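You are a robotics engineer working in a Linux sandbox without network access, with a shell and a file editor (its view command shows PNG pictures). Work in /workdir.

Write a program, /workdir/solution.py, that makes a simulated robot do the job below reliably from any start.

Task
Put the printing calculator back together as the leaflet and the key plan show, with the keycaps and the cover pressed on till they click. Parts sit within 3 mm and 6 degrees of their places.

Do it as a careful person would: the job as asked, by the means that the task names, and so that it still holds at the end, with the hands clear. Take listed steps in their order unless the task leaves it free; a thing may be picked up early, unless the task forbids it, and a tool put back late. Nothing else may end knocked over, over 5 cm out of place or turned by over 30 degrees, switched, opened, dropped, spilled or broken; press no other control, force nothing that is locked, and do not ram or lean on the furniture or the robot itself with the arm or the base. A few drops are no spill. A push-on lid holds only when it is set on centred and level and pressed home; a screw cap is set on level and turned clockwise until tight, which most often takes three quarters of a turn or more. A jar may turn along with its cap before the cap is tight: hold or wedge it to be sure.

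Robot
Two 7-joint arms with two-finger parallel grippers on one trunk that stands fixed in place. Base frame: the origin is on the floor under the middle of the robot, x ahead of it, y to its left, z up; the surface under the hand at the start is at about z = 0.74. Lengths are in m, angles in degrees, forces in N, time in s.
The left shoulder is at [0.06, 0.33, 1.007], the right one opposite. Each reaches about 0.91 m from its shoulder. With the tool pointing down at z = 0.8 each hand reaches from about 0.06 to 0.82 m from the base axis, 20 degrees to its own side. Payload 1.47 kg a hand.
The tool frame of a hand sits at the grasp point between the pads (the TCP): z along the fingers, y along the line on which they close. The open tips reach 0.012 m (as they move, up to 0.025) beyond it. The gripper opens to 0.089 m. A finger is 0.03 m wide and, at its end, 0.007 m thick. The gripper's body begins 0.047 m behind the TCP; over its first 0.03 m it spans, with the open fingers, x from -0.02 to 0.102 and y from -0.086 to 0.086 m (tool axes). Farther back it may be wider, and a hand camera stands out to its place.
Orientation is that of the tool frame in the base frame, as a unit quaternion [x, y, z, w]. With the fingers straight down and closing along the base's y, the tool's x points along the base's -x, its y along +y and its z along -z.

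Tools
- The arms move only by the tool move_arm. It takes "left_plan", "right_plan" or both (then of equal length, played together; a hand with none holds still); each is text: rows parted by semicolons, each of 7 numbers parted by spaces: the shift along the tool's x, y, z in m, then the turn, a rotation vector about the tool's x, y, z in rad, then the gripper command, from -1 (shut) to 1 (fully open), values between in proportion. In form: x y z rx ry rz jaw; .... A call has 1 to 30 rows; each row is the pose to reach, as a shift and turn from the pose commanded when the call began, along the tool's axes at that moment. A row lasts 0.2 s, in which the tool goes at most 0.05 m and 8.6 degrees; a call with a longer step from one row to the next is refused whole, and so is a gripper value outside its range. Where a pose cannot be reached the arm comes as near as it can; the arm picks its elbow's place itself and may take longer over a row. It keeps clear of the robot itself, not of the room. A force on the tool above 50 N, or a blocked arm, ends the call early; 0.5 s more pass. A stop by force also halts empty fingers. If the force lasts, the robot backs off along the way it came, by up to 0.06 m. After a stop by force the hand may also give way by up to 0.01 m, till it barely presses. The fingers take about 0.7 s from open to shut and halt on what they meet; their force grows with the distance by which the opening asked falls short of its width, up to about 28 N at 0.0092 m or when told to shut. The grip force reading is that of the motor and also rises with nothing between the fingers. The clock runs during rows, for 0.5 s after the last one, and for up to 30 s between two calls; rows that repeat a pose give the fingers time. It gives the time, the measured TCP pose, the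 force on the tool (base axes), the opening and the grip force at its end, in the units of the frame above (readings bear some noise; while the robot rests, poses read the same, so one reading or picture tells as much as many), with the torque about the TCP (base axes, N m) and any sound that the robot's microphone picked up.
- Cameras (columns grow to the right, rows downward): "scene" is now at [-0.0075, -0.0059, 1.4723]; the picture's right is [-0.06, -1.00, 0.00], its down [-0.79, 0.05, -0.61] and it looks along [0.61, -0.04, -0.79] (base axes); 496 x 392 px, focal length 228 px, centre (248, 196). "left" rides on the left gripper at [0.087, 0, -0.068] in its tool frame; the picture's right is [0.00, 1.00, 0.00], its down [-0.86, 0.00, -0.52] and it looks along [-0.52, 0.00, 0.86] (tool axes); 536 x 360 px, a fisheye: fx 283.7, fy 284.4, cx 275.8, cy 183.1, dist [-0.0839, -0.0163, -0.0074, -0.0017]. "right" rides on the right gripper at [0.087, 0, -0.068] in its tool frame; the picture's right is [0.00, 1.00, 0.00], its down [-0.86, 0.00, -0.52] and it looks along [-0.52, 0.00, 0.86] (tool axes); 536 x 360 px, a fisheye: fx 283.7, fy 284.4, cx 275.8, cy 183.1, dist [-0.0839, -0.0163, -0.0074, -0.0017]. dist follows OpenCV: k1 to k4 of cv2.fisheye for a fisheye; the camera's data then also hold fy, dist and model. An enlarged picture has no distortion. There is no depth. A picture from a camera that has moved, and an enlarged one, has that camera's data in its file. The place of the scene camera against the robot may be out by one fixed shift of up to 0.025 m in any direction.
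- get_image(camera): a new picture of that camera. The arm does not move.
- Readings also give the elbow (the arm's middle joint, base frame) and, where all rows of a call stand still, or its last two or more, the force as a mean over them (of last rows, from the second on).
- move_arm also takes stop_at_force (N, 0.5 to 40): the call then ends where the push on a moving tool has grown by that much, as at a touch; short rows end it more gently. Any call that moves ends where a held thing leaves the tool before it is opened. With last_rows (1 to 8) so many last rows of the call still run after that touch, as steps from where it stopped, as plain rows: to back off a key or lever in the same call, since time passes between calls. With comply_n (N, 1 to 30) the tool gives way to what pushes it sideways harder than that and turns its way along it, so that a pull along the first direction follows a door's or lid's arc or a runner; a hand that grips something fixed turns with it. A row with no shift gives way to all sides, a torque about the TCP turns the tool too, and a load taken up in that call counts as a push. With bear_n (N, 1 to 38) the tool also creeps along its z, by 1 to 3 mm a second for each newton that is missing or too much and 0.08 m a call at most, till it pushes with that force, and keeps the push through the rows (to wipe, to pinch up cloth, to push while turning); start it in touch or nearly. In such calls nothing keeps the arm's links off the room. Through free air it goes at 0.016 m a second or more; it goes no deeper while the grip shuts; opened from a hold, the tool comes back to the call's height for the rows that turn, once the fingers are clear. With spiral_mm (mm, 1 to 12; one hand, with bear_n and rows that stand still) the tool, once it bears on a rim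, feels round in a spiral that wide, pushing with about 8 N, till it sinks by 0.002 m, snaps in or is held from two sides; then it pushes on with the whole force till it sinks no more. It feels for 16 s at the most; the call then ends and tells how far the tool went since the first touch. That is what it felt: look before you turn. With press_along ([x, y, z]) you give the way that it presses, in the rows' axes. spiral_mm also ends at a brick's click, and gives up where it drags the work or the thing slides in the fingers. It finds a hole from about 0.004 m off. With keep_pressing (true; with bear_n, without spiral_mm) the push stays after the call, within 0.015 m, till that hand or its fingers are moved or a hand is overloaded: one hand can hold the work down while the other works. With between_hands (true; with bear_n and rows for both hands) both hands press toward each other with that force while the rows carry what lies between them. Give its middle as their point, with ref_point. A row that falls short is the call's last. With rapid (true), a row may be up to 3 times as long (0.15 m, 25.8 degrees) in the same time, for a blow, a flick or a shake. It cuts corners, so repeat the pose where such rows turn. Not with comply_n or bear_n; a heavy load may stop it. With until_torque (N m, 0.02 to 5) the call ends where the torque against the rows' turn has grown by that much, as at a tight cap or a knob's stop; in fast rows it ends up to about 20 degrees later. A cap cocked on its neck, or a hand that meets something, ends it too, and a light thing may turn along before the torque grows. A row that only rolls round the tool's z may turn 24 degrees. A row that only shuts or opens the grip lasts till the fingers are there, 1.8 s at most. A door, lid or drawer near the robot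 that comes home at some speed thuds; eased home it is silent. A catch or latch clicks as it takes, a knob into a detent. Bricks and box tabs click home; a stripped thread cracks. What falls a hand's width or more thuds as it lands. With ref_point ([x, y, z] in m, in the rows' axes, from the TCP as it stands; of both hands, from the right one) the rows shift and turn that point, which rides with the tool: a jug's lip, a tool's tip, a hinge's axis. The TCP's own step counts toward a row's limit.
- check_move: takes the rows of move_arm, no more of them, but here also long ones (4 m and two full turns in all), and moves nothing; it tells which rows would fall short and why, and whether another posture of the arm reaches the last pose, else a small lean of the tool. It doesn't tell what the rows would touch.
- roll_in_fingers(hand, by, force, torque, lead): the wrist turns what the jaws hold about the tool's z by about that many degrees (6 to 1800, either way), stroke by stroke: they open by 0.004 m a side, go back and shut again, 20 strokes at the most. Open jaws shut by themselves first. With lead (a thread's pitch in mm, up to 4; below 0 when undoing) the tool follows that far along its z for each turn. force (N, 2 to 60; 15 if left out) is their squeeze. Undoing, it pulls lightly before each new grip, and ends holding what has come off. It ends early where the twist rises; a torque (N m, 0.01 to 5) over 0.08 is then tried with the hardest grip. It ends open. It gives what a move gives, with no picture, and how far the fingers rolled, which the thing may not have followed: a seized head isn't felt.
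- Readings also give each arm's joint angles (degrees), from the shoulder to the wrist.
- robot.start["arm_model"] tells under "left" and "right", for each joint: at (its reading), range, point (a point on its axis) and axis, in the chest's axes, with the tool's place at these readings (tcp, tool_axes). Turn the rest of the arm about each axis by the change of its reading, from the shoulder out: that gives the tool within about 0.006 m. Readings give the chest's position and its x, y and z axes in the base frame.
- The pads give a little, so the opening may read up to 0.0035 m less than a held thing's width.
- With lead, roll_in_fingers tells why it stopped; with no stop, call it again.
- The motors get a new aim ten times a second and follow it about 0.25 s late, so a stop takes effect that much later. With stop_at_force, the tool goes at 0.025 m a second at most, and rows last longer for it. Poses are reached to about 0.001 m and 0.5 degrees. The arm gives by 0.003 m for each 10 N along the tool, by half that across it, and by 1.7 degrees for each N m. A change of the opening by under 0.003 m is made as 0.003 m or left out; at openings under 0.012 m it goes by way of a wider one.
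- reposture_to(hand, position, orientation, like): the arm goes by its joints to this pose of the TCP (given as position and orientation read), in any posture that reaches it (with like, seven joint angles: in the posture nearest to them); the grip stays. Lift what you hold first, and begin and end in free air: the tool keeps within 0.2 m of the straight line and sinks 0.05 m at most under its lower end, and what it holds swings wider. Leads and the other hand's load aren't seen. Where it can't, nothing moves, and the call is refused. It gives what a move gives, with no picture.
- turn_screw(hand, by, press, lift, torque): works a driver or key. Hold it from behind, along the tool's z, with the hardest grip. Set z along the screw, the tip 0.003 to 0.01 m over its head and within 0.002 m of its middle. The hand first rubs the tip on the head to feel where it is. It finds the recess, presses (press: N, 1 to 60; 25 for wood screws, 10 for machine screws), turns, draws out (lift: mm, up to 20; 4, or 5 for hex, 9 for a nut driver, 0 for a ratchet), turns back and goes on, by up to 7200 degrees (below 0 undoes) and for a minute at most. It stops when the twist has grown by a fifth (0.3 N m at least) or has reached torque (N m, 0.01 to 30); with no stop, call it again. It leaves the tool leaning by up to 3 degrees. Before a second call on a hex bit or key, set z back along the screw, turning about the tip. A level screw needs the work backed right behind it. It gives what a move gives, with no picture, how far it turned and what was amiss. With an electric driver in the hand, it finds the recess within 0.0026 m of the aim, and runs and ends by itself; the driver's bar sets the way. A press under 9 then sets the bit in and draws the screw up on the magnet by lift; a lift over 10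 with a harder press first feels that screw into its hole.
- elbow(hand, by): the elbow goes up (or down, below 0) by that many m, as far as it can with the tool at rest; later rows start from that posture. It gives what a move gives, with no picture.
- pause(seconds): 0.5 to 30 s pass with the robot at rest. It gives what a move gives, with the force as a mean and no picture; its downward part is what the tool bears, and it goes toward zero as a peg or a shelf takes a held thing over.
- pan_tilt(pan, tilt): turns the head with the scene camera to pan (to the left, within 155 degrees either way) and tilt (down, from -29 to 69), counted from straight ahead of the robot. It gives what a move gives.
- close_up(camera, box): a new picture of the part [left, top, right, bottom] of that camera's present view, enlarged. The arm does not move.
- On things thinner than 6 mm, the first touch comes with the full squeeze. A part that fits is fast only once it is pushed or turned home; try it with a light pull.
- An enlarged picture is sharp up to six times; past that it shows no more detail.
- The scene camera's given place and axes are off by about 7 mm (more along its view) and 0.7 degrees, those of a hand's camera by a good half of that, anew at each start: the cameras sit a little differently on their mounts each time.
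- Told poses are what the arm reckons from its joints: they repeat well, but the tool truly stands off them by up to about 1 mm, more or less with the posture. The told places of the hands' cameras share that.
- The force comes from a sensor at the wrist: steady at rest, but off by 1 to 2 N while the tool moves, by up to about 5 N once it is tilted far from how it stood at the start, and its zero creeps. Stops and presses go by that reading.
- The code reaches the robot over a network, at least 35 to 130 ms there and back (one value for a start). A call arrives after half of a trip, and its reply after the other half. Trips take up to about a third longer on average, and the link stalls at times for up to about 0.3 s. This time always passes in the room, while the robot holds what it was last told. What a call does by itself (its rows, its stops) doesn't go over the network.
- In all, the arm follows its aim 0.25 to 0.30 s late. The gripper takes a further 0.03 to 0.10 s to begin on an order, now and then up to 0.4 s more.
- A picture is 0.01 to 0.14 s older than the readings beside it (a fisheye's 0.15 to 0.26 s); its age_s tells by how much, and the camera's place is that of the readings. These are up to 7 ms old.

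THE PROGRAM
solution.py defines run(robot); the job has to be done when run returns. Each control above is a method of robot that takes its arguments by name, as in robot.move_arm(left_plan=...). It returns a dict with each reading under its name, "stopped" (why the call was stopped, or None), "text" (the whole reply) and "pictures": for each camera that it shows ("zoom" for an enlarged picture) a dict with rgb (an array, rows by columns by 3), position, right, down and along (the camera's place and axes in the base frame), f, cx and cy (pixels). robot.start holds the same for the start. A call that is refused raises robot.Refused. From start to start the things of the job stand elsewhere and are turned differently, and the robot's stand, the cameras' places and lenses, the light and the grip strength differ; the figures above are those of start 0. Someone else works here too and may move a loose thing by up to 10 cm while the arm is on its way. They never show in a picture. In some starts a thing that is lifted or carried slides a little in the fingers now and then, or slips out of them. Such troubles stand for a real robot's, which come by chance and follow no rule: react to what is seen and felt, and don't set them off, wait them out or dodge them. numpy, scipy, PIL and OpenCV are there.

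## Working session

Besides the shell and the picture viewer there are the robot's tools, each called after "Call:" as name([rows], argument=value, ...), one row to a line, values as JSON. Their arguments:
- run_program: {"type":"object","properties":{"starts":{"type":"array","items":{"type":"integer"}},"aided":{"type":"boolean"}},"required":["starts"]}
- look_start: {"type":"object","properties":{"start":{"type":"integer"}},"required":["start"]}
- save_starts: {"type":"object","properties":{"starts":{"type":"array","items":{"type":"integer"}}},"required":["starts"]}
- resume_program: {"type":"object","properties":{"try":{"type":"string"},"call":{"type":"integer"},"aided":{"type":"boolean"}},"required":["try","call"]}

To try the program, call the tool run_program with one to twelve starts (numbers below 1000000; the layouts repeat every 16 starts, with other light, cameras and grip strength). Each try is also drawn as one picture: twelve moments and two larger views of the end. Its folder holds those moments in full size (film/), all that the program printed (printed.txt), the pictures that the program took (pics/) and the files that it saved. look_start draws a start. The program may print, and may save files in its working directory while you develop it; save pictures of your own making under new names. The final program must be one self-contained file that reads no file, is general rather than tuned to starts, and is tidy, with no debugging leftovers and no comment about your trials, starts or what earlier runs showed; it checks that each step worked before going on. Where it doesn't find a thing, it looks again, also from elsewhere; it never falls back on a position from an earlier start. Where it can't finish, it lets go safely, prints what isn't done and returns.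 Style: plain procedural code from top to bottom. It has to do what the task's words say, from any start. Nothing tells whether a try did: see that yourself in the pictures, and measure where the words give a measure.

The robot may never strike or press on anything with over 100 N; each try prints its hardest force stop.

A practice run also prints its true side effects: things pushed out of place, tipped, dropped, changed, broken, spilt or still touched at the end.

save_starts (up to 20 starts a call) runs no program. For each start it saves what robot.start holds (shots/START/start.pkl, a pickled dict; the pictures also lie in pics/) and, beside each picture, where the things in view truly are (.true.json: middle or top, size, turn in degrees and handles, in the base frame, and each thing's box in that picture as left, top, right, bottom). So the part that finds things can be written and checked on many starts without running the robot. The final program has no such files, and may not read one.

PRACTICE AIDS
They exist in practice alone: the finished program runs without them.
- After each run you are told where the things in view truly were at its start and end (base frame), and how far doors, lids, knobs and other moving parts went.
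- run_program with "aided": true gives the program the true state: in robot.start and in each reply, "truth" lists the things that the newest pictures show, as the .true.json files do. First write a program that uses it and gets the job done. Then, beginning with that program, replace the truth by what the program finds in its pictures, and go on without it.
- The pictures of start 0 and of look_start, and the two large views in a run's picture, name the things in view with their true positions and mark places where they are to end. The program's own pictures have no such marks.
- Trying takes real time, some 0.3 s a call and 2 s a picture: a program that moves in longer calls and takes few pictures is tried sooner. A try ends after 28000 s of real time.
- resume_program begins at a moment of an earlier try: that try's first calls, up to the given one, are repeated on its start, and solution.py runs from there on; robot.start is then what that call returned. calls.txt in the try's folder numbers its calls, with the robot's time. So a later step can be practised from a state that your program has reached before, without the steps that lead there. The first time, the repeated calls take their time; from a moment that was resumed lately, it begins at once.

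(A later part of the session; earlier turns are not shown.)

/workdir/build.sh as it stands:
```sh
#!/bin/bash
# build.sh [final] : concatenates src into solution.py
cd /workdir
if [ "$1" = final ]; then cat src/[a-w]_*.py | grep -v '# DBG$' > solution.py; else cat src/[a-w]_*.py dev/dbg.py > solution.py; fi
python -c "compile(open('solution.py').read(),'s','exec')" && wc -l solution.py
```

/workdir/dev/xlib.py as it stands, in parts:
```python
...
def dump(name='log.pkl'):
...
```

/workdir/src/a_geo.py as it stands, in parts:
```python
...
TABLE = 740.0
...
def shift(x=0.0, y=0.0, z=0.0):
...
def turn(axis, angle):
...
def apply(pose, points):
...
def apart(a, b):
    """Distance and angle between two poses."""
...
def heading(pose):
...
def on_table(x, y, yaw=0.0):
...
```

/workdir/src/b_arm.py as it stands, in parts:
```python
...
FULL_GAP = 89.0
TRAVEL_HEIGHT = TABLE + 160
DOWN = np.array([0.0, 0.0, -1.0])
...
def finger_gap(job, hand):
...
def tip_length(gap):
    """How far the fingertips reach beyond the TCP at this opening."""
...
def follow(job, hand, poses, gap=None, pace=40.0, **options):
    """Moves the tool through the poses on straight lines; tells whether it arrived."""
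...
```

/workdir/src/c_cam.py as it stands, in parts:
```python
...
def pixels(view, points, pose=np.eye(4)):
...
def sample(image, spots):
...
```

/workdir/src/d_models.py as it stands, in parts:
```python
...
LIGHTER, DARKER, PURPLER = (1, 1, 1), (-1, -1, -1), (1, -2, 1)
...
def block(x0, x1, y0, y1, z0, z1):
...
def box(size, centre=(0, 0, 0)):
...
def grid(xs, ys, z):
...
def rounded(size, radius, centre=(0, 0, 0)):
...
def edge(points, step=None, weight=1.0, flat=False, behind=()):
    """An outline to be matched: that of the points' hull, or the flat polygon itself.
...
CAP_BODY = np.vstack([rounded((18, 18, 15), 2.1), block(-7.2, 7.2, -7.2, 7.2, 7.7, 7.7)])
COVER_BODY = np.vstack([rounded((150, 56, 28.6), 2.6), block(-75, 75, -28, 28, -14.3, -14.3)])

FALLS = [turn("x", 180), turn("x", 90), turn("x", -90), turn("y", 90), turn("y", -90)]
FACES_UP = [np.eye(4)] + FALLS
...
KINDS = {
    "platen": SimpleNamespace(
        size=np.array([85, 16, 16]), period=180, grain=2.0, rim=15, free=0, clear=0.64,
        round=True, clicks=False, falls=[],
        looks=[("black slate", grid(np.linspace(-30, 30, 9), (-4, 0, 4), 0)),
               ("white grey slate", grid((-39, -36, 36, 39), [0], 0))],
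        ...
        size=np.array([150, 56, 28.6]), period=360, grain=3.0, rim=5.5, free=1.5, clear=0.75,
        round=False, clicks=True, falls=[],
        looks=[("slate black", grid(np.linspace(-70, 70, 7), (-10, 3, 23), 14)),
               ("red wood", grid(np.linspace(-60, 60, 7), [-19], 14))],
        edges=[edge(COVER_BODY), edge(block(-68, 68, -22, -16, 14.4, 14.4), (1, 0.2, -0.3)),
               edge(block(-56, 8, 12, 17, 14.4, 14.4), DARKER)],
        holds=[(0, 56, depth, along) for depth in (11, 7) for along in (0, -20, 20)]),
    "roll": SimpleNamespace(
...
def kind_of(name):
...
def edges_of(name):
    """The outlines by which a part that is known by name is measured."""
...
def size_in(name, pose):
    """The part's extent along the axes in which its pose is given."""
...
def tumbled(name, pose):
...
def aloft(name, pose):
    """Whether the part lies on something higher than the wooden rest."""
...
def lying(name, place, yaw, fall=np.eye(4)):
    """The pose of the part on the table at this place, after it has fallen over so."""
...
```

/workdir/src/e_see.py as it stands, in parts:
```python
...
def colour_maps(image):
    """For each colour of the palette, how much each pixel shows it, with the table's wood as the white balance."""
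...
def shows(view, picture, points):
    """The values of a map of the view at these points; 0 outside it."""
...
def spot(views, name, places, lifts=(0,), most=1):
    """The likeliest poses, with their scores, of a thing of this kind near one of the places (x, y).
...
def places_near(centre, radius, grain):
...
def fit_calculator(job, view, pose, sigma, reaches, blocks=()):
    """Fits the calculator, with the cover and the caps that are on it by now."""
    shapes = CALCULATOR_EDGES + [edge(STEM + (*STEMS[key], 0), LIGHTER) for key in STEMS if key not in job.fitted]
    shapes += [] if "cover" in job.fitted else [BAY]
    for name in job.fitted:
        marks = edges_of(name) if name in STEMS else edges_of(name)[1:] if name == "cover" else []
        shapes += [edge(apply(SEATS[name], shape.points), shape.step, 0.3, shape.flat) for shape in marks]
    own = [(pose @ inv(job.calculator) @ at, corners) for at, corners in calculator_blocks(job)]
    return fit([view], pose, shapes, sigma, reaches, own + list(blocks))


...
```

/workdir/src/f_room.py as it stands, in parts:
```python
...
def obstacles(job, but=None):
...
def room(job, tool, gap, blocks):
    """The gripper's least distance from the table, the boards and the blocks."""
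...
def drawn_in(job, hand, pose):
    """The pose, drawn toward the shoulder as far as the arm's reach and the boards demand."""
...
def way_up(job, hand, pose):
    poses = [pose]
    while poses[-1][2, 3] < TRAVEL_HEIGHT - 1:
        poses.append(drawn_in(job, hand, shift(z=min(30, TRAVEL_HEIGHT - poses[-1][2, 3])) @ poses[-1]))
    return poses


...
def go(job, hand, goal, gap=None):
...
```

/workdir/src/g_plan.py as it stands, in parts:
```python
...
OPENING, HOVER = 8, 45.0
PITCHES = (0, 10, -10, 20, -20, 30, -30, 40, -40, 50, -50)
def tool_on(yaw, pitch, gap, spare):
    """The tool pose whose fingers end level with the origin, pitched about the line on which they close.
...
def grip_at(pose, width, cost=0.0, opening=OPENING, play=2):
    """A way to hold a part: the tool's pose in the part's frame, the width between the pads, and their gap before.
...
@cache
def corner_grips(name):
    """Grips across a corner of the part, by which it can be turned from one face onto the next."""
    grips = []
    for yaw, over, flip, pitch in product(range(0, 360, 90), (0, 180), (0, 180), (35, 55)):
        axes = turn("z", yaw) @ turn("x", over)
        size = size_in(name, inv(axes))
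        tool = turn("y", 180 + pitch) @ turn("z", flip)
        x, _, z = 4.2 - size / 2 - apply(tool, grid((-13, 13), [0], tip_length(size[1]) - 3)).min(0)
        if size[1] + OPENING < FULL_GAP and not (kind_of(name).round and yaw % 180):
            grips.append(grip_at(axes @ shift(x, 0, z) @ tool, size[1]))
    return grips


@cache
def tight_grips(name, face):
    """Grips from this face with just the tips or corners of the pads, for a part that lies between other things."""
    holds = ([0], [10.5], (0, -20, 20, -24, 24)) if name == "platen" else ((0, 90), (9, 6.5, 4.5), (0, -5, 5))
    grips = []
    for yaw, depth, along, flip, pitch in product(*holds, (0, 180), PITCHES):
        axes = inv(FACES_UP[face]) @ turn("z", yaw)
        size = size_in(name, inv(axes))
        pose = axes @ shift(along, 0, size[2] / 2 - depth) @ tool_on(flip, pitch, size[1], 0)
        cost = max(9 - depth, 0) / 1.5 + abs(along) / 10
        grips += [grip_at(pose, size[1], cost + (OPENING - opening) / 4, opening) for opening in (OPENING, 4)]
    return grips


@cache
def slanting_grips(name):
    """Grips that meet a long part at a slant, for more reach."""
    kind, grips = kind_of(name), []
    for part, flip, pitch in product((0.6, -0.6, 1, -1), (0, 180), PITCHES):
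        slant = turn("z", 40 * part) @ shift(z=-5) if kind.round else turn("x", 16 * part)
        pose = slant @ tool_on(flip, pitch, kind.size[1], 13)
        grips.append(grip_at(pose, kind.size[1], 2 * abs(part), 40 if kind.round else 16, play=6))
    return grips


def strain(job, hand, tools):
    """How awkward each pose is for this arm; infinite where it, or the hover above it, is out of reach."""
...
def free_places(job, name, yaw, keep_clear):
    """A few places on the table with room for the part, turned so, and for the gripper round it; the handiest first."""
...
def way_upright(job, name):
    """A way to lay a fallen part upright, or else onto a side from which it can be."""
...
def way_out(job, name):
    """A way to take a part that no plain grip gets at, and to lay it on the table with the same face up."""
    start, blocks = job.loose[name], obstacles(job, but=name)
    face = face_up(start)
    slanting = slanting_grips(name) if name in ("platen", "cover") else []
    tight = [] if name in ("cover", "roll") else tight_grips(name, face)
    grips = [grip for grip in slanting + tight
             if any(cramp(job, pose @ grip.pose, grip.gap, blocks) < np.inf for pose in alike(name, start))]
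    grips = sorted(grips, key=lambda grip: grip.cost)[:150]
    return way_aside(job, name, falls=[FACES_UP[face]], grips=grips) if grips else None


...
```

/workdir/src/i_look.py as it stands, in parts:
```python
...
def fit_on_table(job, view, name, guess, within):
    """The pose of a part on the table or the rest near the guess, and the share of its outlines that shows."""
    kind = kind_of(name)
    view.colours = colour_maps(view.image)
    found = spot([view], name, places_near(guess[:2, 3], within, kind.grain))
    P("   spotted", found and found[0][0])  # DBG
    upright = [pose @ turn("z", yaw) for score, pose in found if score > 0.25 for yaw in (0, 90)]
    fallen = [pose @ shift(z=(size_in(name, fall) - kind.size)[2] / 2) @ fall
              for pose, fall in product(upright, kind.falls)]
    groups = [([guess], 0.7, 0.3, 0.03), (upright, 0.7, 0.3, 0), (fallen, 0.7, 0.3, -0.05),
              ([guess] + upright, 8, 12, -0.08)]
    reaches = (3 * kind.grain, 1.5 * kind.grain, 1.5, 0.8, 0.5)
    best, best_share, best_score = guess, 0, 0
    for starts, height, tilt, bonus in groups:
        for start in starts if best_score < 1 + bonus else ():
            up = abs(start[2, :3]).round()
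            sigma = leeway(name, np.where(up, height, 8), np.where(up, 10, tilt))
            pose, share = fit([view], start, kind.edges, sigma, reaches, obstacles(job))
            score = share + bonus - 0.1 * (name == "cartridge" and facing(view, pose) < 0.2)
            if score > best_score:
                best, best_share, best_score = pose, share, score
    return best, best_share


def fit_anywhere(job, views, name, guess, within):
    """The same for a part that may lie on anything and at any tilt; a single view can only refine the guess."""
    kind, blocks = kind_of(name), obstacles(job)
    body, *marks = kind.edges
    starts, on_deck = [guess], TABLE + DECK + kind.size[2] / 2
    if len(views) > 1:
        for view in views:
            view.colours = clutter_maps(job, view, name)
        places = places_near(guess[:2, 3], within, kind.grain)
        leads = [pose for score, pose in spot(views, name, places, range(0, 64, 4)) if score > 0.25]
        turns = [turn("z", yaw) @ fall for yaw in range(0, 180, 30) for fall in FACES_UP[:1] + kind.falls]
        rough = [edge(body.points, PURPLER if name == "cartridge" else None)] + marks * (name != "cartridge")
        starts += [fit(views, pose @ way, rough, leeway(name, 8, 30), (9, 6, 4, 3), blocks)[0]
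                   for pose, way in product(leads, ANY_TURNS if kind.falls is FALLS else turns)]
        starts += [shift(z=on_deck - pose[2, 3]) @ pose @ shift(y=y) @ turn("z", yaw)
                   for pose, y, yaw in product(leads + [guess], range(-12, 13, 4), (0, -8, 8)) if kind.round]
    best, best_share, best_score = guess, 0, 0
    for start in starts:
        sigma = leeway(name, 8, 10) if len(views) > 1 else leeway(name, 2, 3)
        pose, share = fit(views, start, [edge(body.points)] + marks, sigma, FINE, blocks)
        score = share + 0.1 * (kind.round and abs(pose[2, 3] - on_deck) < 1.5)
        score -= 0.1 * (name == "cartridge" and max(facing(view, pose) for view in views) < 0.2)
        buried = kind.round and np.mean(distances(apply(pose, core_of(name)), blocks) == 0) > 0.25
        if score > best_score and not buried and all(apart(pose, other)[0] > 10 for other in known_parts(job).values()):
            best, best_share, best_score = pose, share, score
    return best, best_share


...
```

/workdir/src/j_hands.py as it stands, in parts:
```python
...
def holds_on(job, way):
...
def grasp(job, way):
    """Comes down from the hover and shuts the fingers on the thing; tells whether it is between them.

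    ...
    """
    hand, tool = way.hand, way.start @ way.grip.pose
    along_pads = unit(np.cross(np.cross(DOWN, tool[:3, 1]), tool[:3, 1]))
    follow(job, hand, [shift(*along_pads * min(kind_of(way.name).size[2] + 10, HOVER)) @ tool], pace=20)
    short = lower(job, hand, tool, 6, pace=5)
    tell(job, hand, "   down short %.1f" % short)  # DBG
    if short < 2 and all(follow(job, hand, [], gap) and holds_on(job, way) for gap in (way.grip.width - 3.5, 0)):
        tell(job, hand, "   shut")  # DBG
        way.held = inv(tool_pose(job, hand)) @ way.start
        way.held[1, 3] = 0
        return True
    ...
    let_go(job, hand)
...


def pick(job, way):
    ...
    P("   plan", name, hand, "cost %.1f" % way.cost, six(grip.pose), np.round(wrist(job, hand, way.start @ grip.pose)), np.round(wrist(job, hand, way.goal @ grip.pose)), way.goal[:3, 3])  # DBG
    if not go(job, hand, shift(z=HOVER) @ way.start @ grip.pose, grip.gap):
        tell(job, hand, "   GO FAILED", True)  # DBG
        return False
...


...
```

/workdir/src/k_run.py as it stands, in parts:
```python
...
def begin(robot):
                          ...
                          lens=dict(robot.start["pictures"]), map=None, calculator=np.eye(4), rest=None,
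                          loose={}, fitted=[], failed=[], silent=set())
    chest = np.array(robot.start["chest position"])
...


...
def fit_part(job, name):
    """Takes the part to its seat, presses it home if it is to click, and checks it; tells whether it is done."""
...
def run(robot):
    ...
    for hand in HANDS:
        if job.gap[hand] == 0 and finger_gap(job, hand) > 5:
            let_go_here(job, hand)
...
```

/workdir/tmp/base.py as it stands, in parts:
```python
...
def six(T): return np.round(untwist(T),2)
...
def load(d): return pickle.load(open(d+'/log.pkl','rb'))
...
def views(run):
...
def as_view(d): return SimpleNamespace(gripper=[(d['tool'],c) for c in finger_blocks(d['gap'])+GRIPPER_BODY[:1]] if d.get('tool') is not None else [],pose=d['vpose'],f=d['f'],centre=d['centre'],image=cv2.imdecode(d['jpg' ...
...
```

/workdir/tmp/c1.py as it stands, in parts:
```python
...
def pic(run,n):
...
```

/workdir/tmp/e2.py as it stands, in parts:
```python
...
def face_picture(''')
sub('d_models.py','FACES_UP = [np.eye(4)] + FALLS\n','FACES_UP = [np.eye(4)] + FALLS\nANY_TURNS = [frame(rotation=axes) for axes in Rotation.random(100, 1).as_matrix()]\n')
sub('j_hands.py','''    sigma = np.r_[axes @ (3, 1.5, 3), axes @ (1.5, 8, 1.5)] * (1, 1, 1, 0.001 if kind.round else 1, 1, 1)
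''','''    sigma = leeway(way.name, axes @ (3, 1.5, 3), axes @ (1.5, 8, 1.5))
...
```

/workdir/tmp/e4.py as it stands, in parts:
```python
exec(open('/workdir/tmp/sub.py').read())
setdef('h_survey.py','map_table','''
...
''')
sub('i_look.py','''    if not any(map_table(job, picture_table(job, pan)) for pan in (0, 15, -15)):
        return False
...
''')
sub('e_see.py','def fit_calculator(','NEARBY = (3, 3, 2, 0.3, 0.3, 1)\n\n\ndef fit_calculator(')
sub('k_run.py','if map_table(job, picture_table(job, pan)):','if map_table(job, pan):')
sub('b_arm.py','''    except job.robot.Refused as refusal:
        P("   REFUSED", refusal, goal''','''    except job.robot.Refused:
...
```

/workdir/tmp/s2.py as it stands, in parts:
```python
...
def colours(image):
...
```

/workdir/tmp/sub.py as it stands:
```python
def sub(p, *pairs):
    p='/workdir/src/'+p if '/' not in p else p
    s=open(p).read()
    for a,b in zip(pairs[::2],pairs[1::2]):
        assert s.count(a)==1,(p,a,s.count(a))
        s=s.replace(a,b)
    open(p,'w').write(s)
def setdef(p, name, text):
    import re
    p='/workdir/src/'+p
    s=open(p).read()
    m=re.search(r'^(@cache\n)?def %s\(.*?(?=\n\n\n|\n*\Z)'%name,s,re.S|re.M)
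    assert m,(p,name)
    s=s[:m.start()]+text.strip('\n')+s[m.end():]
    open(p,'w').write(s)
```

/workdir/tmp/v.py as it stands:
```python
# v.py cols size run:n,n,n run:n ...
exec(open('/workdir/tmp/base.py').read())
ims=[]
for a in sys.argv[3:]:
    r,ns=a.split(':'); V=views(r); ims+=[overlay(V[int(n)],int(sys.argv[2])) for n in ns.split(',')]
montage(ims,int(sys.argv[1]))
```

```bash
cd /workdir && cat > tmp/e1.py <<'EOF'
exec(open('/workdir/tmp/sub.py').read())
sub('d_models.py',
'''COVER_BODY = np.vstack([rounded((150, 56, 28.6), 2.6), block(-75, 75, -28, 28, -14.3, -14.3)])
''','''COVER_BODY = np.vstack([rounded((150, 56, 28.6), 2.6), block(-75, 75, -28, 28, -14.3, -14.3)])
COVER_CORE, COVER_WALL = [box((147, 53, 27))], 3
''',
'''        round=False, clicks=True, falls=[],
        looks=[("slate black", grid(np.linspace(-70, 70, 7), (-10, 3, 23), 14)),
               ("red wood", grid(np.linspace(-60, 60, 7), [-19], 14))],
        edges=[edge(COVER_BODY), edge(block(-68, 68, -22, -16, 14.4, 14.4), (1, 0.2, -0.3)),
               edge(block(-56, 8, 12, 17, 14.4, 14.4), DARKER)],
''','''        round=False, clicks=True, falls=FALLS[:3],
        looks=[("slate black", grid(np.linspace(-70, 70, 7), (-12, 0, 12), 14))],
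        edges=[edge(COVER_BODY), edge(block(-68, 68, -22, -16, 14.4, 14.4), (1, 0.2, -0.3), behind=COVER_CORE),
               edge(block(-56, 8, 12, 17, 14.4, 14.4), DARKER, behind=COVER_CORE),
               edge(block(-72, 72, -25, 25, -14.3, -14.3), DARKER, 0.2, behind=COVER_CORE)],
''')
sub('e_see.py','edges_of(name)[1:] if name == "cover"','edges_of(name)[1:3] if name == "cover"')
sub('i_look.py',
'''    upright = [pose @ turn("z", yaw) for score, pose in found if score > 0.25 for yaw in (0, 90)]
''','''    yaws = (0, 180 if name == "cover" else 90)
    upright = [pose @ turn("z", yaw) for score, pose in found if score > 0.25 for yaw in yaws]
''',
'''        turns = [turn("z", yaw) @ fall for yaw in range(0, 180, 30) for fall in FACES_UP[:1] + kind.falls]
''','''        turns = [turn("z", yaw) @ fall for yaw in range(0, kind.period, 30) for fall in FACES_UP[:1] + kind.falls]
''')
sub('b_arm.py','TRAVEL_HEIGHT = TABLE + 160','TRAVEL_HEIGHT = 160')
sub('f_room.py',
'''    poses = [pose]
    while poses[-1][2, 3] < TRAVEL_HEIGHT - 1:
        poses.append(drawn_in(job, hand, shift(z=min(30, TRAVEL_HEIGHT - poses[-1][2, 3])) @ poses[-1]))
''','''    poses, level = [pose], TABLE + max(TRAVEL_HEIGHT, job.tallest + 110)
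    while poses[-1][2, 3] < level - 1:
        poses.append(drawn_in(job, hand, shift(z=min(30, level - poses[-1][2, 3])) @ poses[-1]))
''')
sub('k_run.py','loose={}, fitted=[], failed=[], silent=set())','loose={}, tallest=0, fitted=[], failed=[], silent=set())',
'finger_gap(job, hand) > 5:','finger_gap(job, hand) > 1:')
sub('j_hands.py',
'''    if short < 2 and all(follow(job, hand, [], gap) and holds_on(job, way) for gap in (way.grip.width - 3.5, 0)):
''','''    if short < 2 and all(follow(job, hand, [], gap) and holds_on(job, way) for gap in (max(grip.width - 3.5, 0), 0)):
''',
'''    hand, tool = way.hand, way.start @ way.grip.pose
''','''    hand, grip, tool = way.hand, way.grip, way.start @ way.grip.pose
''',
'way.held[1, 3] = 0','way.held[1, 3] = inv(grip.pose)[1, 3]',
'''    if not go(job, hand, shift(z=HOVER) @ way.start @ grip.pose, grip.gap):
''','''    job.tallest = max(size_in(other, pose)[2] for other, pose in [*job.loose.items(), (name, way.goal)])
    if not go(job, hand, shift(z=HOVER) @ way.start @ grip.pose, grip.gap):
''')
setdef('g_plan.py','corner_grips','''
@cache
def corner_grips(name):
    """Grips across a corner of the part, by which it can be turned from one face onto the next."""
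    kind, grips = kind_of(name), []
    overs = range(0, 360, 90 if name == "cover" else 180)
    for yaw, over, flip, pitch in product(range(0, 360, 90), overs, (0, 180), (35, 55)):
        axes = turn("z", yaw) @ turn("x", over)
        size = size_in(name, inv(axes))
        depth = (size if kind.round else np.minimum(size, 30)) - 4.2
        tool = turn("y", 180 + pitch) @ turn("z", flip)
        x, _, z = size / 2 - depth - apply(tool, grid((-13, 13), [0], tip_length(size[1]) - 3)).min(0)
        if size[1] + OPENING < FULL_GAP and not (kind.round and yaw % 180):
            grips.append(grip_at(axes @ shift(x, 0, z) @ tool, size[1]))
    return grips
''')
setdef('g_plan.py','tight_grips','''
@cache
def tight_grips(name, face):
    """Grips from this face with just the tips or corners of the pads, for a part that lies between other things."""
    long_holds = {"platen": ([0], [10.5], (0, -20, 20, -24, 24)), "cover": ([0], [11], (0, -35, 35, -65, 65))}
    holds, grips = long_holds.get(name, ((0, 90), (9, 6.5, 4.5), (0, -5, 5))), []
    for yaw, depth, along, flip, pitch in product(*holds, (0, 180), PITCHES):
        axes = inv(FACES_UP[face]) @ turn("z", yaw)
        size = size_in(name, inv(axes))
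        pose = axes @ shift(along, 0, size[2] / 2 - depth) @ tool_on(flip, pitch, size[1], 0)
        cost = max(9 - depth, 0) / 1.5 + abs(along) / 10
        if abs(along) < size[0] / 2:
            grips += [grip_at(pose, size[1], cost + (OPENING - opening) / 4, opening) for opening in (OPENING, 4)]
    return grips


@cache
def wall_grips():
    """Grips on a long wall of the cover, for when it lies with its hollow up."""
    wall = (KINDS["cover"].size[1] - COVER_WALL) / 2
    return [grip_at(turn("x", 180) @ shift(y=y) @ tool_on(flip, pitch, COVER_WALL, 0), COVER_WALL, 2, 12)
            for y, flip, pitch in product((-wall, wall), (0, 180), PITCHES)]
''')
sub('g_plan.py','''    slanting = slanting_grips(name) if name in ("platen", "cover") else []
    tight = [] if name in ("cover", "roll") else tight_grips(name, face)
    grips = [grip for grip in slanting + tight
''','''    slanting = slanting_grips(name) if name in ("platen", "cover") and not tumbled(name, start) else []
    tight = tight_grips(name, face) if name != "roll" else []
    pinching = wall_grips() if name == "cover" and start[2, 2] < -0.7 else []
    grips = [grip for grip in slanting + tight + pinching
''')
EOF
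python tmp/e1.py && ./build.sh && cat > tmp/c2.py <<'EOF'
exec(open('/workdir/tmp/c1.py').read().split("if __name__")[0])
import re
def P(*a): pass
jobs={}
def job_of(run):
    j=pickle.load(open(f'runs/{run}/job.pkl','rb')); j.tallest=0; j.loose={}; return j
# old upright views
res=[]
for run in sorted(glob.glob('runs/02[2-9]_*')+glob.glob('runs/030_*')):
    run=run[5:]
    if not (os.path.exists(f'runs/{run}/views.pkl') and os.path.exists(f'runs/{run}/job.pkl')): continue
    V=views(run); j=job_of(run)
    for n,d in V.items():
        if d['tag']=='locate cover' and not aloft('cover',d['pose']):
            v=as_view(d); t=time.time()
            p,s=fit_on_table(j,v,'cover',d['extra'],20)
            flip=d['extra']@turn('z',180)
            p2,s2=fit_on_table(j,v,'cover',flip,20)
            res.append((s,*apart(p,d['pose']),s2,*apart(p2,d['pose'])))
            if max(apart(p,d['pose']))>1.5 or max(apart(p2,d['pose']))>1.5: print(run,n,np.round(res[-1],2),p[2,:3],p2[2,:3],'%.1fs'%(time.time()-t),flush=True)
print(len(res),np.percentile(res,[0,10,50,90,100],axis=0))
EOF
timeout 560 python tmp/c2.py
```

```text
1958 solution.py
022_start68 4 [  0.97   0.03   0.01   0.5    0.39 179.79] [ 0. -0.  1.] [-0.  0.  1.] 0.8s
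022_start68 38 [  1.     0.03   0.     0.51   0.2  179.95] [-0. -0.  1.] [0. 0. 1.] 0.8s
022_start80 32 [0.89 1.8  0.04 0.91 2.01 1.41] [-0. -0.  1.] [-0.03 -0.01  1.  ] 1.3s
023_start12 2 [  0.99   0.07   0.01   0.52  11.96 179.99] [-0. -0.  1.] [ 0. -0. -1.] 0.8s
023_start12 18 [  0.87   1.63   0.02   0.46   1.63 179.98] [ 0. -0.  1.] [-0.  0.  1.] 1.2s
023_start12 19 [  0.87   0.92   0.05   0.59  18.91 179.83] [ 0. -0.  1.] [0. 1. 0.] 1.2s
023_start4 19 [0.97 1.81 0.09 0.89 0.3  0.05] [-0.  0.  1.] [0. 0. 1.] 1.0s
025_start74 32 [  0.94   0.04   0.01   0.57   2.22 179.96] [-0. -0.  1.] [0.01 0.15 0.99] 1.0s
025_start76 2 [ 1.    0.07  0.    0.6  16.49 90.03] [-0. -0.  1.] [-0.  1. -0.] 0.8s
025_start76 42 [  0.97   0.04   0.01   0.49   0.1  179.95] [ 0. -0.  1.] [-0.  0.  1.] 0.7s
025_start78 5 [  0.98   0.12   0.01   0.45   0.59 179.96] [ 0. -0.  1.] [-0.  0.  1.] 0.9s
025_start79 32 [  0.95   0.01   0.01   0.53  11.87 179.94] [-0. -0.  1.] [0. 0. 1.] 1.0s
025_start81 6 [  0.54  11.87 180.     0.54  11.87 180.  ] [ 0.  0. -1.] [ 0.  0. -1.] 1.3s
025_start81 32 [  0.89   0.04   0.01   0.56  11.81 179.94] [-0. -0.  1.] [ 0. -0.  1.] 1.3s
025_start81 35 [  0.9    0.03   0.01   0.53  11.81 179.95] [-0. -0.  1.] [ 0. -0.  1.] 1.1s
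025_start95 33 [  0.97   0.05   0.01   0.54  11.91 179.95] [-0. -0.  1.] [0. 0. 1.] 0.9s
026_start14 236 [  0.94   0.66   0.08   0.57  11.91 179.89] [ 0. -0.  1.] [-0.  0.  1.] 0.8s
026_start15 6 [  0.34  11.37 179.98   0.32  11.36   0.05] [-0.  0.  1.] [ 0. -0.  1.] 1.3s
027_start10 4 [  0.93   0.21   0.01   0.43  11.92 179.99] [-0. -0.  1.] [0. 0. 1.] 0.9s
027_start14 230 [  0.96   0.04   0.01   0.57   0.1  179.85] [ 0. -0.  1.] [-0.  0.  1.] 0.8s
027_start14 241 [  0.93   0.71   0.1    0.62   0.64 179.87] [-0. -0.  1.] [0. 0. 1.] 0.8s
027_start14 243 [  0.98   0.05   0.01   0.56   0.16 179.79] [ 0. -0.  1.] [-0.  0.  1.] 0.7s
027_start14 254 [  0.94   0.61   0.03   0.53   0.57 179.92] [ 0. -0.  1.] [-0.  0.  1.] 0.8s
027_start14 256 [  0.97   0.03   0.03   0.59   0.53 179.92] [ 0. -0.  1.] [-0.  0.  1.] 0.8s
027_start14 267 [  0.96   0.09   0.01   0.56   0.07 179.91] [ 0. -0.  1.] [-0.  0.  1.] 0.8s
027_start14 269 [  0.98   0.03   0.01   0.53   0.11 179.99] [ 0. -0.  1.] [-0.  0.  1.] 0.8s
027_start14 280 [  0.98   0.01   0.02   0.53   0.07 180.  ] [ 0. -0.  1.] [-0.  0.  1.] 0.7s
027_start15 6 [  0.32  11.38 179.99   0.3   11.38   0.05] [-0.  0.  1.] [ 0. -0.  1.] 1.4s
027_start15 97 [  0.89   0.82   0.15   0.45   1.12 179.97] [-0. -0.  1.] [0. 0. 1.] 1.2s
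027_start15 108 [  0.92   0.03   0.01   0.53  11.85 179.99] [-0.  0.  1.] [0. 0. 1.] 1.0s
027_start15 110 [  0.89   0.01   0.     0.53  11.62 179.94] [-0.  0.  1.] [-0.  0.  1.] 1.2s
027_start15 121 [  0.92   0.02   0.01   0.57  11.73 179.96] [-0.  0.  1.] [0. 0. 1.] 1.2s
027_start15 123 [  0.92   0.78   0.17   0.57  11.93 180.  ] [-0.  0.  1.] [ 0. -0.  1.] 0.9s
027_start15 134 [  0.94   0.04   0.01   0.57  11.96 179.99] [-0.  0.  1.] [0. 0. 1.] 0.9s
028_start15 6 [  0.33  11.4  179.99   0.31  11.39   0.05] [-0.  0.  1.] [ 0. -0.  1.] 1.4s
029_start84 4 [  0.62  17.88 179.98   0.62  17.88 179.98] [-0.  1.  0.] [-0.  1.  0.] 1.3s
029_start85 32 [0.88 0.04 0.   0.92 0.31 1.69] [-0.  0.  1.] [-0.01  0.03  1.  ] 1.4s
029_start87 2 [  1.     0.02   0.01   0.49   0.07 179.99] [ 0. -0.  1.] [-0.  0.  1.] 0.8s
029_start87 32 [0.88 1.9  0.04 0.93 2.07 1.28] [-0. -0.  1.] [-0.02 -0.    1.  ] 1.4s
029_start90 4 [  0.93   0.15   0.01   0.47  11.91 179.99] [-0. -0.  1.] [0. 0. 1.] 1.0s
029_start90 32 [  0.23   0.75   0.01   0.31   0.85 179.97] [-0. -0.  1.] [0. 0. 1.] 1.4s
030_start100 4 [  0.99   0.01   0.     0.49   0.04 179.99] [ 0. -0.  1.] [-0.  0.  1.] 0.8s
030_start111 32 [  0.9    0.01   0.     0.55  11.56 179.95] [-0. -0.  1.] [ 0. -0.  1.] 1.3s
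030_start92 2 [  1.     0.06   0.01   0.49   0.22 179.93] [-0. -0.  1.] [0. 0. 1.] 0.8s
030_start92 42 [ 0.96  0.05  0.02  0.57 15.19 90.06] [ 0. -0.  1.] [-0.  1. -0.] 0.9s
030_start94 5 [  0.98   0.01   0.01   0.51  11.8  179.94] [ 0. -0.  1.] [-0.  0.  1.] 0.9s
030_start94 34 [  0.96   0.01   0.01   0.56   0.08 179.92] [ 0. -0.  1.] [0. 0. 1.] 0.8s
030_start96 12 [  1.     0.05   0.     0.56  17.4  179.91] [-0. -0.  1.] [ 0. -1. -0.] 0.8s
030_start97 6 [  0.52   0.83 179.99   0.52   0.83 179.99] [-0. -0. -1.] [-0. -0. -1.] 1.3s
030_start97 34 [  0.93   0.08   0.02   0.55   0.86 179.96] [-0.  0.  1.] [ 0. -0.  1.] 0.9s
147 [[  0.23   0.     0.     0.3    0.     0.  ]
 [  0.88   0.01   0.     0.51   0.02   0.01]
 [  0.95   0.03   0.01   0.91   0.2    0.05]
 [  1.     0.76   0.04   1.    11.83 179.97]
 [  1.    17.88 180.     1.    18.91 180.  ]]
```

```bash
cd /workdir && cat > tmp/c3.py <<'EOF'
exec(open('/workdir/tmp/c1.py').read().split("if __name__")[0])
def P(*a): pass
data=[]
for run in sorted(glob.glob('runs/02[2-9]_*')+glob.glob('runs/030_*')):
    run=run[5:]
    if not (os.path.exists(f'runs/{run}/views.pkl') and os.path.exists(f'runs/{run}/job.pkl')): continue
    V=views(run); j=pickle.load(open(f'runs/{run}/job.pkl','rb')); j.map=None
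    for n,d in V.items():
        if d['tag']=='locate cover': data.append((run,n,d,j))
pickle.dump(data,open('tmp/covers.pkl','wb'))
rows=[]
for run,n,d,j in data:
    v=as_view(d); v.colours=colour_maps(v.image); pts=apply(d['pose'],grid(np.linspace(-70,70,7),(-12,0,12),14))
    f=spot([v],'cover',places_near(d['extra'][:2,3],20,3))
    sh={k:round(float(shows(v,m,pts).mean()),2) for k,m in v.colours.items()}
    rgb=np.median(sample(v.image,pixels(v,pts)),0)
    if not f or f[0][0]<0.4: print(run,n,f and round(f[0][0],2),{k:x for k,x in sh.items() if x>0.08},rgb.round())
print(len(data))
EOF
timeout 500 python tmp/c3.py; python tmp/v.py 4 380 025_start81:6 029_start84:4 030_start97:6 029_start90:32 026_start15:6 030_start92:2 030_start96:12 022_start68:38
```

```text
029_start90 32 0.33 {'wood': 0.81, 'white': 0.11, 'ground': 0.81} [136. 103.  74.]
147
```

View /workdir/tmp/a.png

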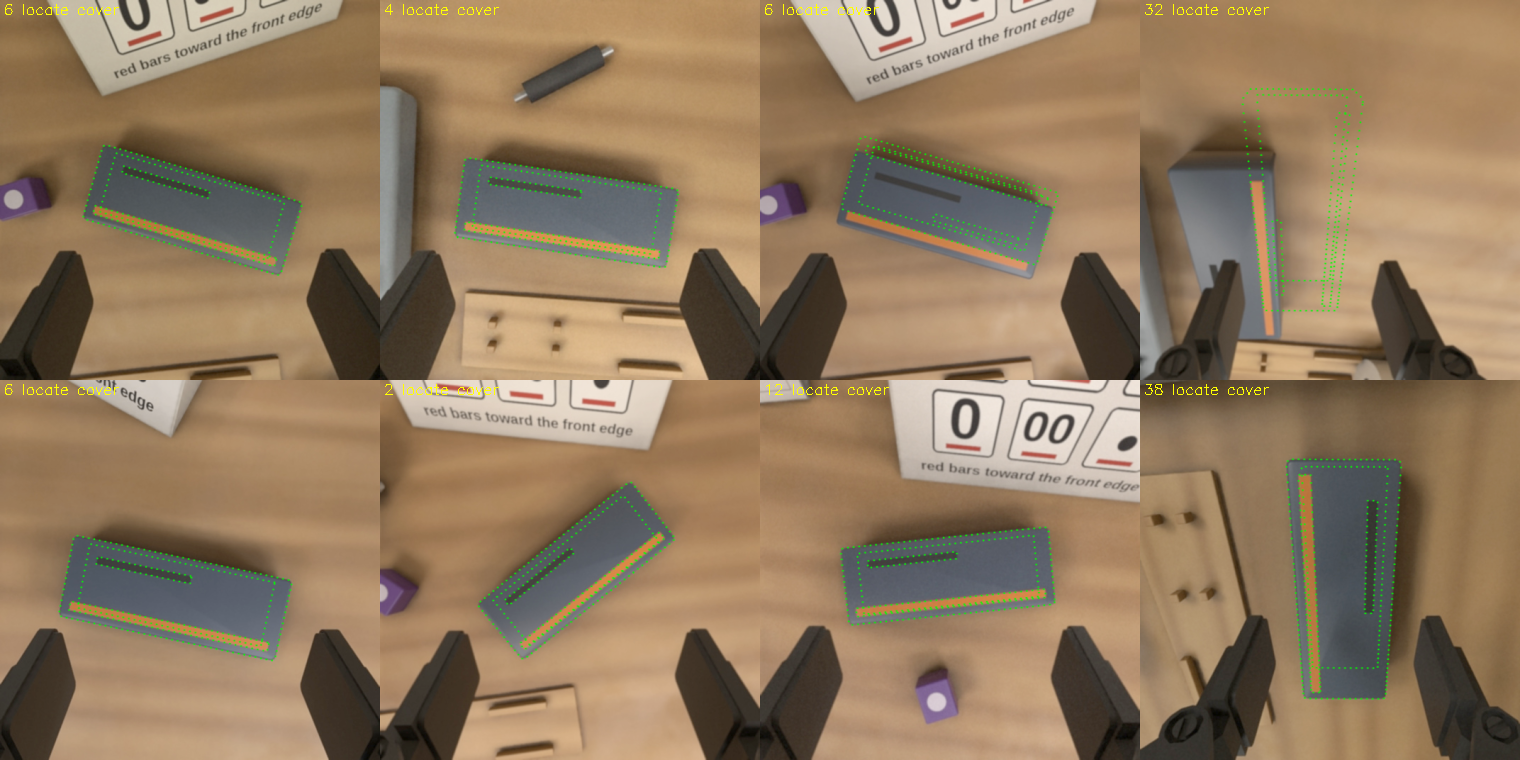

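```bash
cd /workdir && cat > tmp/e2.py <<'EOF'
exec(open('/workdir/tmp/sub.py').read())
sub('i_look.py',
'''    yaws = (0, 180 if name == "cover" else 90)
    upright = [pose @ turn("z", yaw) for score, pose in found if score > 0.25 for yaw in yaws]
''','''    doubts = list(product((0, -10, 10), (0, 180)) if name == "cover" else product([0], (0, 90)))
    upright = [pose @ shift(y=y) @ turn("z", yaw) for score, pose in found if score > 0.25 for y, yaw in doubts]
''')
EOF
python tmp/e2.py; cat > tmp/c2.py <<'EOF'
exec(open('/workdir/tmp/c1.py').read().split("if __name__")[0])
def P(*a): pass
res=[]
part=int(sys.argv[1])
for run,n,d,j in pickle.load(open('tmp/covers.pkl','rb'))[part::2]:
    j.loose={}
    if aloft('cover',d['pose']): continue
    v=as_view(d); t=time.time()
    flip=d['extra']@turn('z',180)
    p2,s2=fit_on_table(j,v,'cover',flip,20)
    res.append((s2,*apart(p2,d['pose'])))
    if max(apart(p2,d['pose']))>2.5: print(run,n,np.round(res[-1],2),p2[2,:3],'%.1fs'%(time.time()-t),flush=True)
print(len(res),np.percentile(res,[0,10,50,90,100],axis=0))
if part:
    for n in (253,258,262,267):
        v=pic('031_start117',n); j.rest=None; j.calculator=on_table(585,-103,-92)
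        p,s=fit_on_table(j,v,'cover',on_table(745,-415,-100)@shift(z=14.3),20); print(n,s,p[:3,3],heading(p),p[2,:3])
EOF
export OMP_NUM_THREADS=1 OPENBLAS_NUM_THREADS=1; timeout 560 python tmp/c2.py 0 > tmp/o0.txt & timeout 560 python tmp/c2.py 1; wait; cat tmp/o0.txt
```

```text
029_start90 32 [  0.31   0.85 179.97] [0. 0. 1.] 1.6s
030_start94 34 [  0.56   0.08 179.92] [0. 0. 1.] 1.3s
73 [[  0.31   0.     0.  ]
 [  0.88   0.03   0.01]
 [  0.95   0.19   0.04]
 [  1.     0.84   0.86]
 [  1.     2.32 179.97]]
253 0.7232142857142857 [ 756.19 -403.21  753.93] -101.51718933883745 [-0.  0. -1.]
258 0.3574660633484163 [ 748.59 -413.37  751.42] -102.08438213990257 [ 0.02 -0.18  0.98]
262 0.5699481865284974 [ 745.88 -397.97  754.29] -101.63720466081945 [ 0.  0. -1.]
267 0.40294117647058825 [ 743.65 -401.43  754.43] -101.55903698839946 [-0. -0.  1.]
027_start14 256 [0.85 3.81 0.13] [-0. -0.  1.] 1.2s
030_start97 6 [  1.    11.39 179.98] [-0. -0.  1.] 0.4s
74 [[  0.85   0.     0.  ]
 [  0.89   0.01   0.  ]
 [  0.97   0.07   0.01]
 [  1.     0.58   0.11]
 [  1.    11.39 179.98]]
```

```bash
cd /workdir && cat > dev/x25.py <<'EOF'


# test: the cover is let fall on purpose, tilted, so that it tumbles
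_put_on = put_on
DROP = {'n': 0}
def put_on(job, way):
    if way.name == 'cover' and DROP['n'] < 3:
        DROP['n'] += 1
        rng = np.random.default_rng(int(job.calculator[0, 3] * 1000) + DROP['n'])
        for _ in range(500):
            yaw = rng.uniform(0, 360)
            places = free_places(job, 'cover', yaw, [])
            if not places: continue
            place = places[rng.integers(len(places))]
            roll, pitch, z = rng.choice([-1, 1]) * rng.uniform(45, 70), rng.uniform(-12, 12), rng.uniform(90, 150)
            pose = on_table(*place[:2], yaw) @ shift(z=z) @ turn('y', pitch) @ turn('x', roll)
            tool = pose @ inv(way.held)
            if strain(job, way.hand, tool) < 12 and room(job, tool, 89, obstacles(job)) > 10: break
        go(job, way.hand, tool)
        follow(job, way.hand, [], 89); job.robot.pause(seconds=1)
        follow(job, way.hand, [shift(z=40) @ job.aim[way.hand]], pace=15); follow(job, way.hand, [], 0)
        P('DROPPED', way.name, place, 'yaw %.0f roll %.0f pitch %.0f z %.0f' % (yaw, roll, pitch, z))
        return False
    return _put_on(job, way)
ATTEMPTS = 10
def assemble(job):
    for name in ['cover']:
        if fit_part(job, name): job.fitted.append(name); P('DONE')
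        else:
            P('GAVE UP', name, name in job.loose and (six(job.loose[name]), job.loose[name][2, :3]))
            if name in job.loose:
                with open('stuck.pkl', 'ab') as f: _pk.dump(dict(name=name, loose=dict(job.loose), fitted=list(job.fitted), calculator=job.calculator), f)
EOF
cat > tmp/c4.py <<'EOF'
exec(open('/workdir/tmp/c1.py').read().split("if __name__")[0])
j=pickle.load(open('runs/030_start92/job.pkl','rb')); j.tallest=0
j.map.to_boards=j.map.to_boards.astype(np.float32); j.map.to_edge=j.map.to_edge.astype(np.float32)
start=j.loose['cover']; print(start[:3,3],heading(start),len(corner_grips('cover')))
for k,fall in enumerate(FALLS):
    j.loose['cover']=lying('cover',start[:3,3],heading(start),fall)
    for step in range(4):
        if not tumbled('cover',j.loose['cover']): break
        t=time.time(); w=way_upright(j,'cover') or way_out(j,'cover')
        print(k,step,w and (w.hand,round(w.cost,1),w.grip.width,w.goal[:3,3].round(),w.goal[2,:3].round(),(w.start@w.grip.pose)[:3,2],(w.goal@w.grip.pose)[:3,2]),'%.1fs'%(time.time()-t))
        if not w: break
        j.loose['cover']=w.goal
j=pickle.load(open('runs/029_start85/job.pkl','rb')); j.tallest=0
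j.map.to_boards=j.map.to_boards.astype(np.float32); j.map.to_edge=j.map.to_edge.astype(np.float32)
j.loose['cover']=lying('cover',(757,-404),-101.5,FALLS[0])
for f in (way_upright,way_out):
    t=time.time(); w=f(j,'cover'); print(f.__name__,w and (w.hand,round(w.cost,1),w.grip.width,w.goal[:3,3].round(),w.goal[2,:3].round(),six(w.grip.pose)),'%.1fs'%(time.time()-t))
EOF
timeout 500 python tmp/c4.py
```

```text
[ 669.21 -416.4   755.39] -59.59632860761186 48
0 0 ('right', np.float64(12.4), np.float64(56.00000000000002), array([ 520., -480.,  815.]), array([-1.,  0.,  0.]), array([ 0.41, -0.71, -0.57]), array([-0.56,  0.14, -0.82])) 0.5s
0 1 ('right', np.float64(12.4), np.float64(56.00000000000002), array([ 600., -480.,  754.]), array([0., 0., 1.]), array([ 0.79, -0.21, -0.57]), array([ 0.49,  0.29, -0.82])) 0.1s
1 0 ('right', np.float64(12.1), np.float64(28.600000000000033), array([ 520., -480.,  815.]), array([-1.,  0.,  0.]), array([ 0.41, -0.71, -0.57]), array([ 0.14,  0.56, -0.82])) 0.6s
1 1 ('right', np.float64(12.4), np.float64(56.00000000000002), array([ 600., -480.,  754.]), array([0., 0., 1.]), array([ 0.79, -0.21, -0.57]), array([ 0.49,  0.29, -0.82])) 0.1s
2 0 ('right', np.float64(12.2), np.float64(28.600000000000016), array([ 520., -480.,  815.]), array([-1.,  0.,  0.]), array([ 0.41, -0.71, -0.57]), array([-0.14, -0.56, -0.82])) 0.5s
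2 1 ('right', np.float64(12.4), np.float64(56.00000000000002), array([ 600., -480.,  754.]), array([0., 0., 1.]), array([ 0.79, -0.21, -0.57]), array([ 0.49,  0.29, -0.82])) 0.1s
3 0 ('right', np.float64(7.2), np.float64(56.00000000000002), array([ 520., -480.,  815.]), array([-1.,  0.,  0.]), array([ 0.29, -0.49, -0.82]), array([ 0.56, -0.14, -0.82])) 0.7s
3 1 ('right', np.float64(12.0), np.float64(56.00000000000002), array([ 520., -480.,  754.]), array([0., 0., 1.]), array([-0.56,  0.14, -0.82]), array([ 0.79, -0.21, -0.57])) 0.1s
4 0 ('right', np.float64(12.8), np.float64(56.0), array([ 600., -480.,  754.]), array([0., 0., 1.]), array([ 0.41, -0.71, -0.57]), array([ 0.49,  0.29, -0.82])) 0.1s
way_upright None 0.3s
way_out ('right', np.float64(2.9), 3, array([ 620., -420.,  754.]), array([ 0.,  0., -1.]), array([ -0.  ,  26.5 , -24.29,   0.  ,   0.  , 180.  ])) 0.6ssrc/b_arm.py:22: RuntimeWarning: invalid value encountered in sqrt
  return np.sqrt(50.3 ** 2 - ((gap - 21) / 2) ** 2) - 25.2
```

```bash
cd /workdir && cat > tmp/e3.py <<'EOF'
exec(open('/workdir/tmp/sub.py').read())
setdef('g_plan.py','corner_grips','''
@cache
def corner_grips(name):
    """Grips across a corner of the part, by which it can be turned from one face onto the next."""
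    kind, grips = kind_of(name), []
    overs = range(0, 360, 90 if name == "cover" else 180)
    for yaw, over, flip, pitch in product(range(0, 360, 90), overs, (0, 180), (35, 55)):
        axes, tool = turn("z", yaw) @ turn("x", over), turn("y", 180 + pitch) @ turn("z", flip)
        size = size_in(name, inv(axes))
        if size[1] + OPENING < FULL_GAP and not (kind.round and yaw % 180):
            depth = (size if kind.round else np.minimum(size, 30)) - 4.2
            x, _, z = size / 2 - depth - apply(tool, grid((-13, 13), [0], tip_length(size[1]) - 3)).min(0)
            grips.append(grip_at(axes @ shift(x, 0, z) @ tool, size[1]))
    return grips
''')
EOF
python tmp/e3.py; timeout 300 python tmp/c4.py | cut -c1-100; ./build.sh && cat dev/x25.py >> solution.py
```

```text
[ 669.21 -416.4   755.39] -59.59632860761186 48
0 0 ('right', np.float64(12.4), np.float64(56.00000000000002), array([ 520., -480.,  815.]), array([
0 1 ('right', np.float64(12.4), np.float64(56.00000000000002), array([ 600., -480.,  754.]), array([
1 0 ('right', np.float64(12.1), np.float64(28.600000000000033), array([ 520., -480.,  815.]), array(
1 1 ('right', np.float64(12.4), np.float64(56.00000000000002), array([ 600., -480.,  754.]), array([
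2 0 ('right', np.float64(12.2), np.float64(28.600000000000016), array([ 520., -480.,  815.]), array(
2 1 ('right', np.float64(12.4), np.float64(56.00000000000002), array([ 600., -480.,  754.]), array([
3 0 ('right', np.float64(7.2), np.float64(56.00000000000002), array([ 520., -480.,  815.]), array([-
3 1 ('right', np.float64(12.0), np.float64(56.00000000000002), array([ 520., -480.,  754.]), array([
4 0 ('right', np.float64(12.8), np.float64(56.0), array([ 600., -480.,  754.]), array([0., 0., 1.]),
way_upright None 0.3s
way_out ('right', np.float64(2.9), 3, array([ 620., -420.,  754.]), array([ 0.,  0., -1.]), array([ 
1957 solution.py
```

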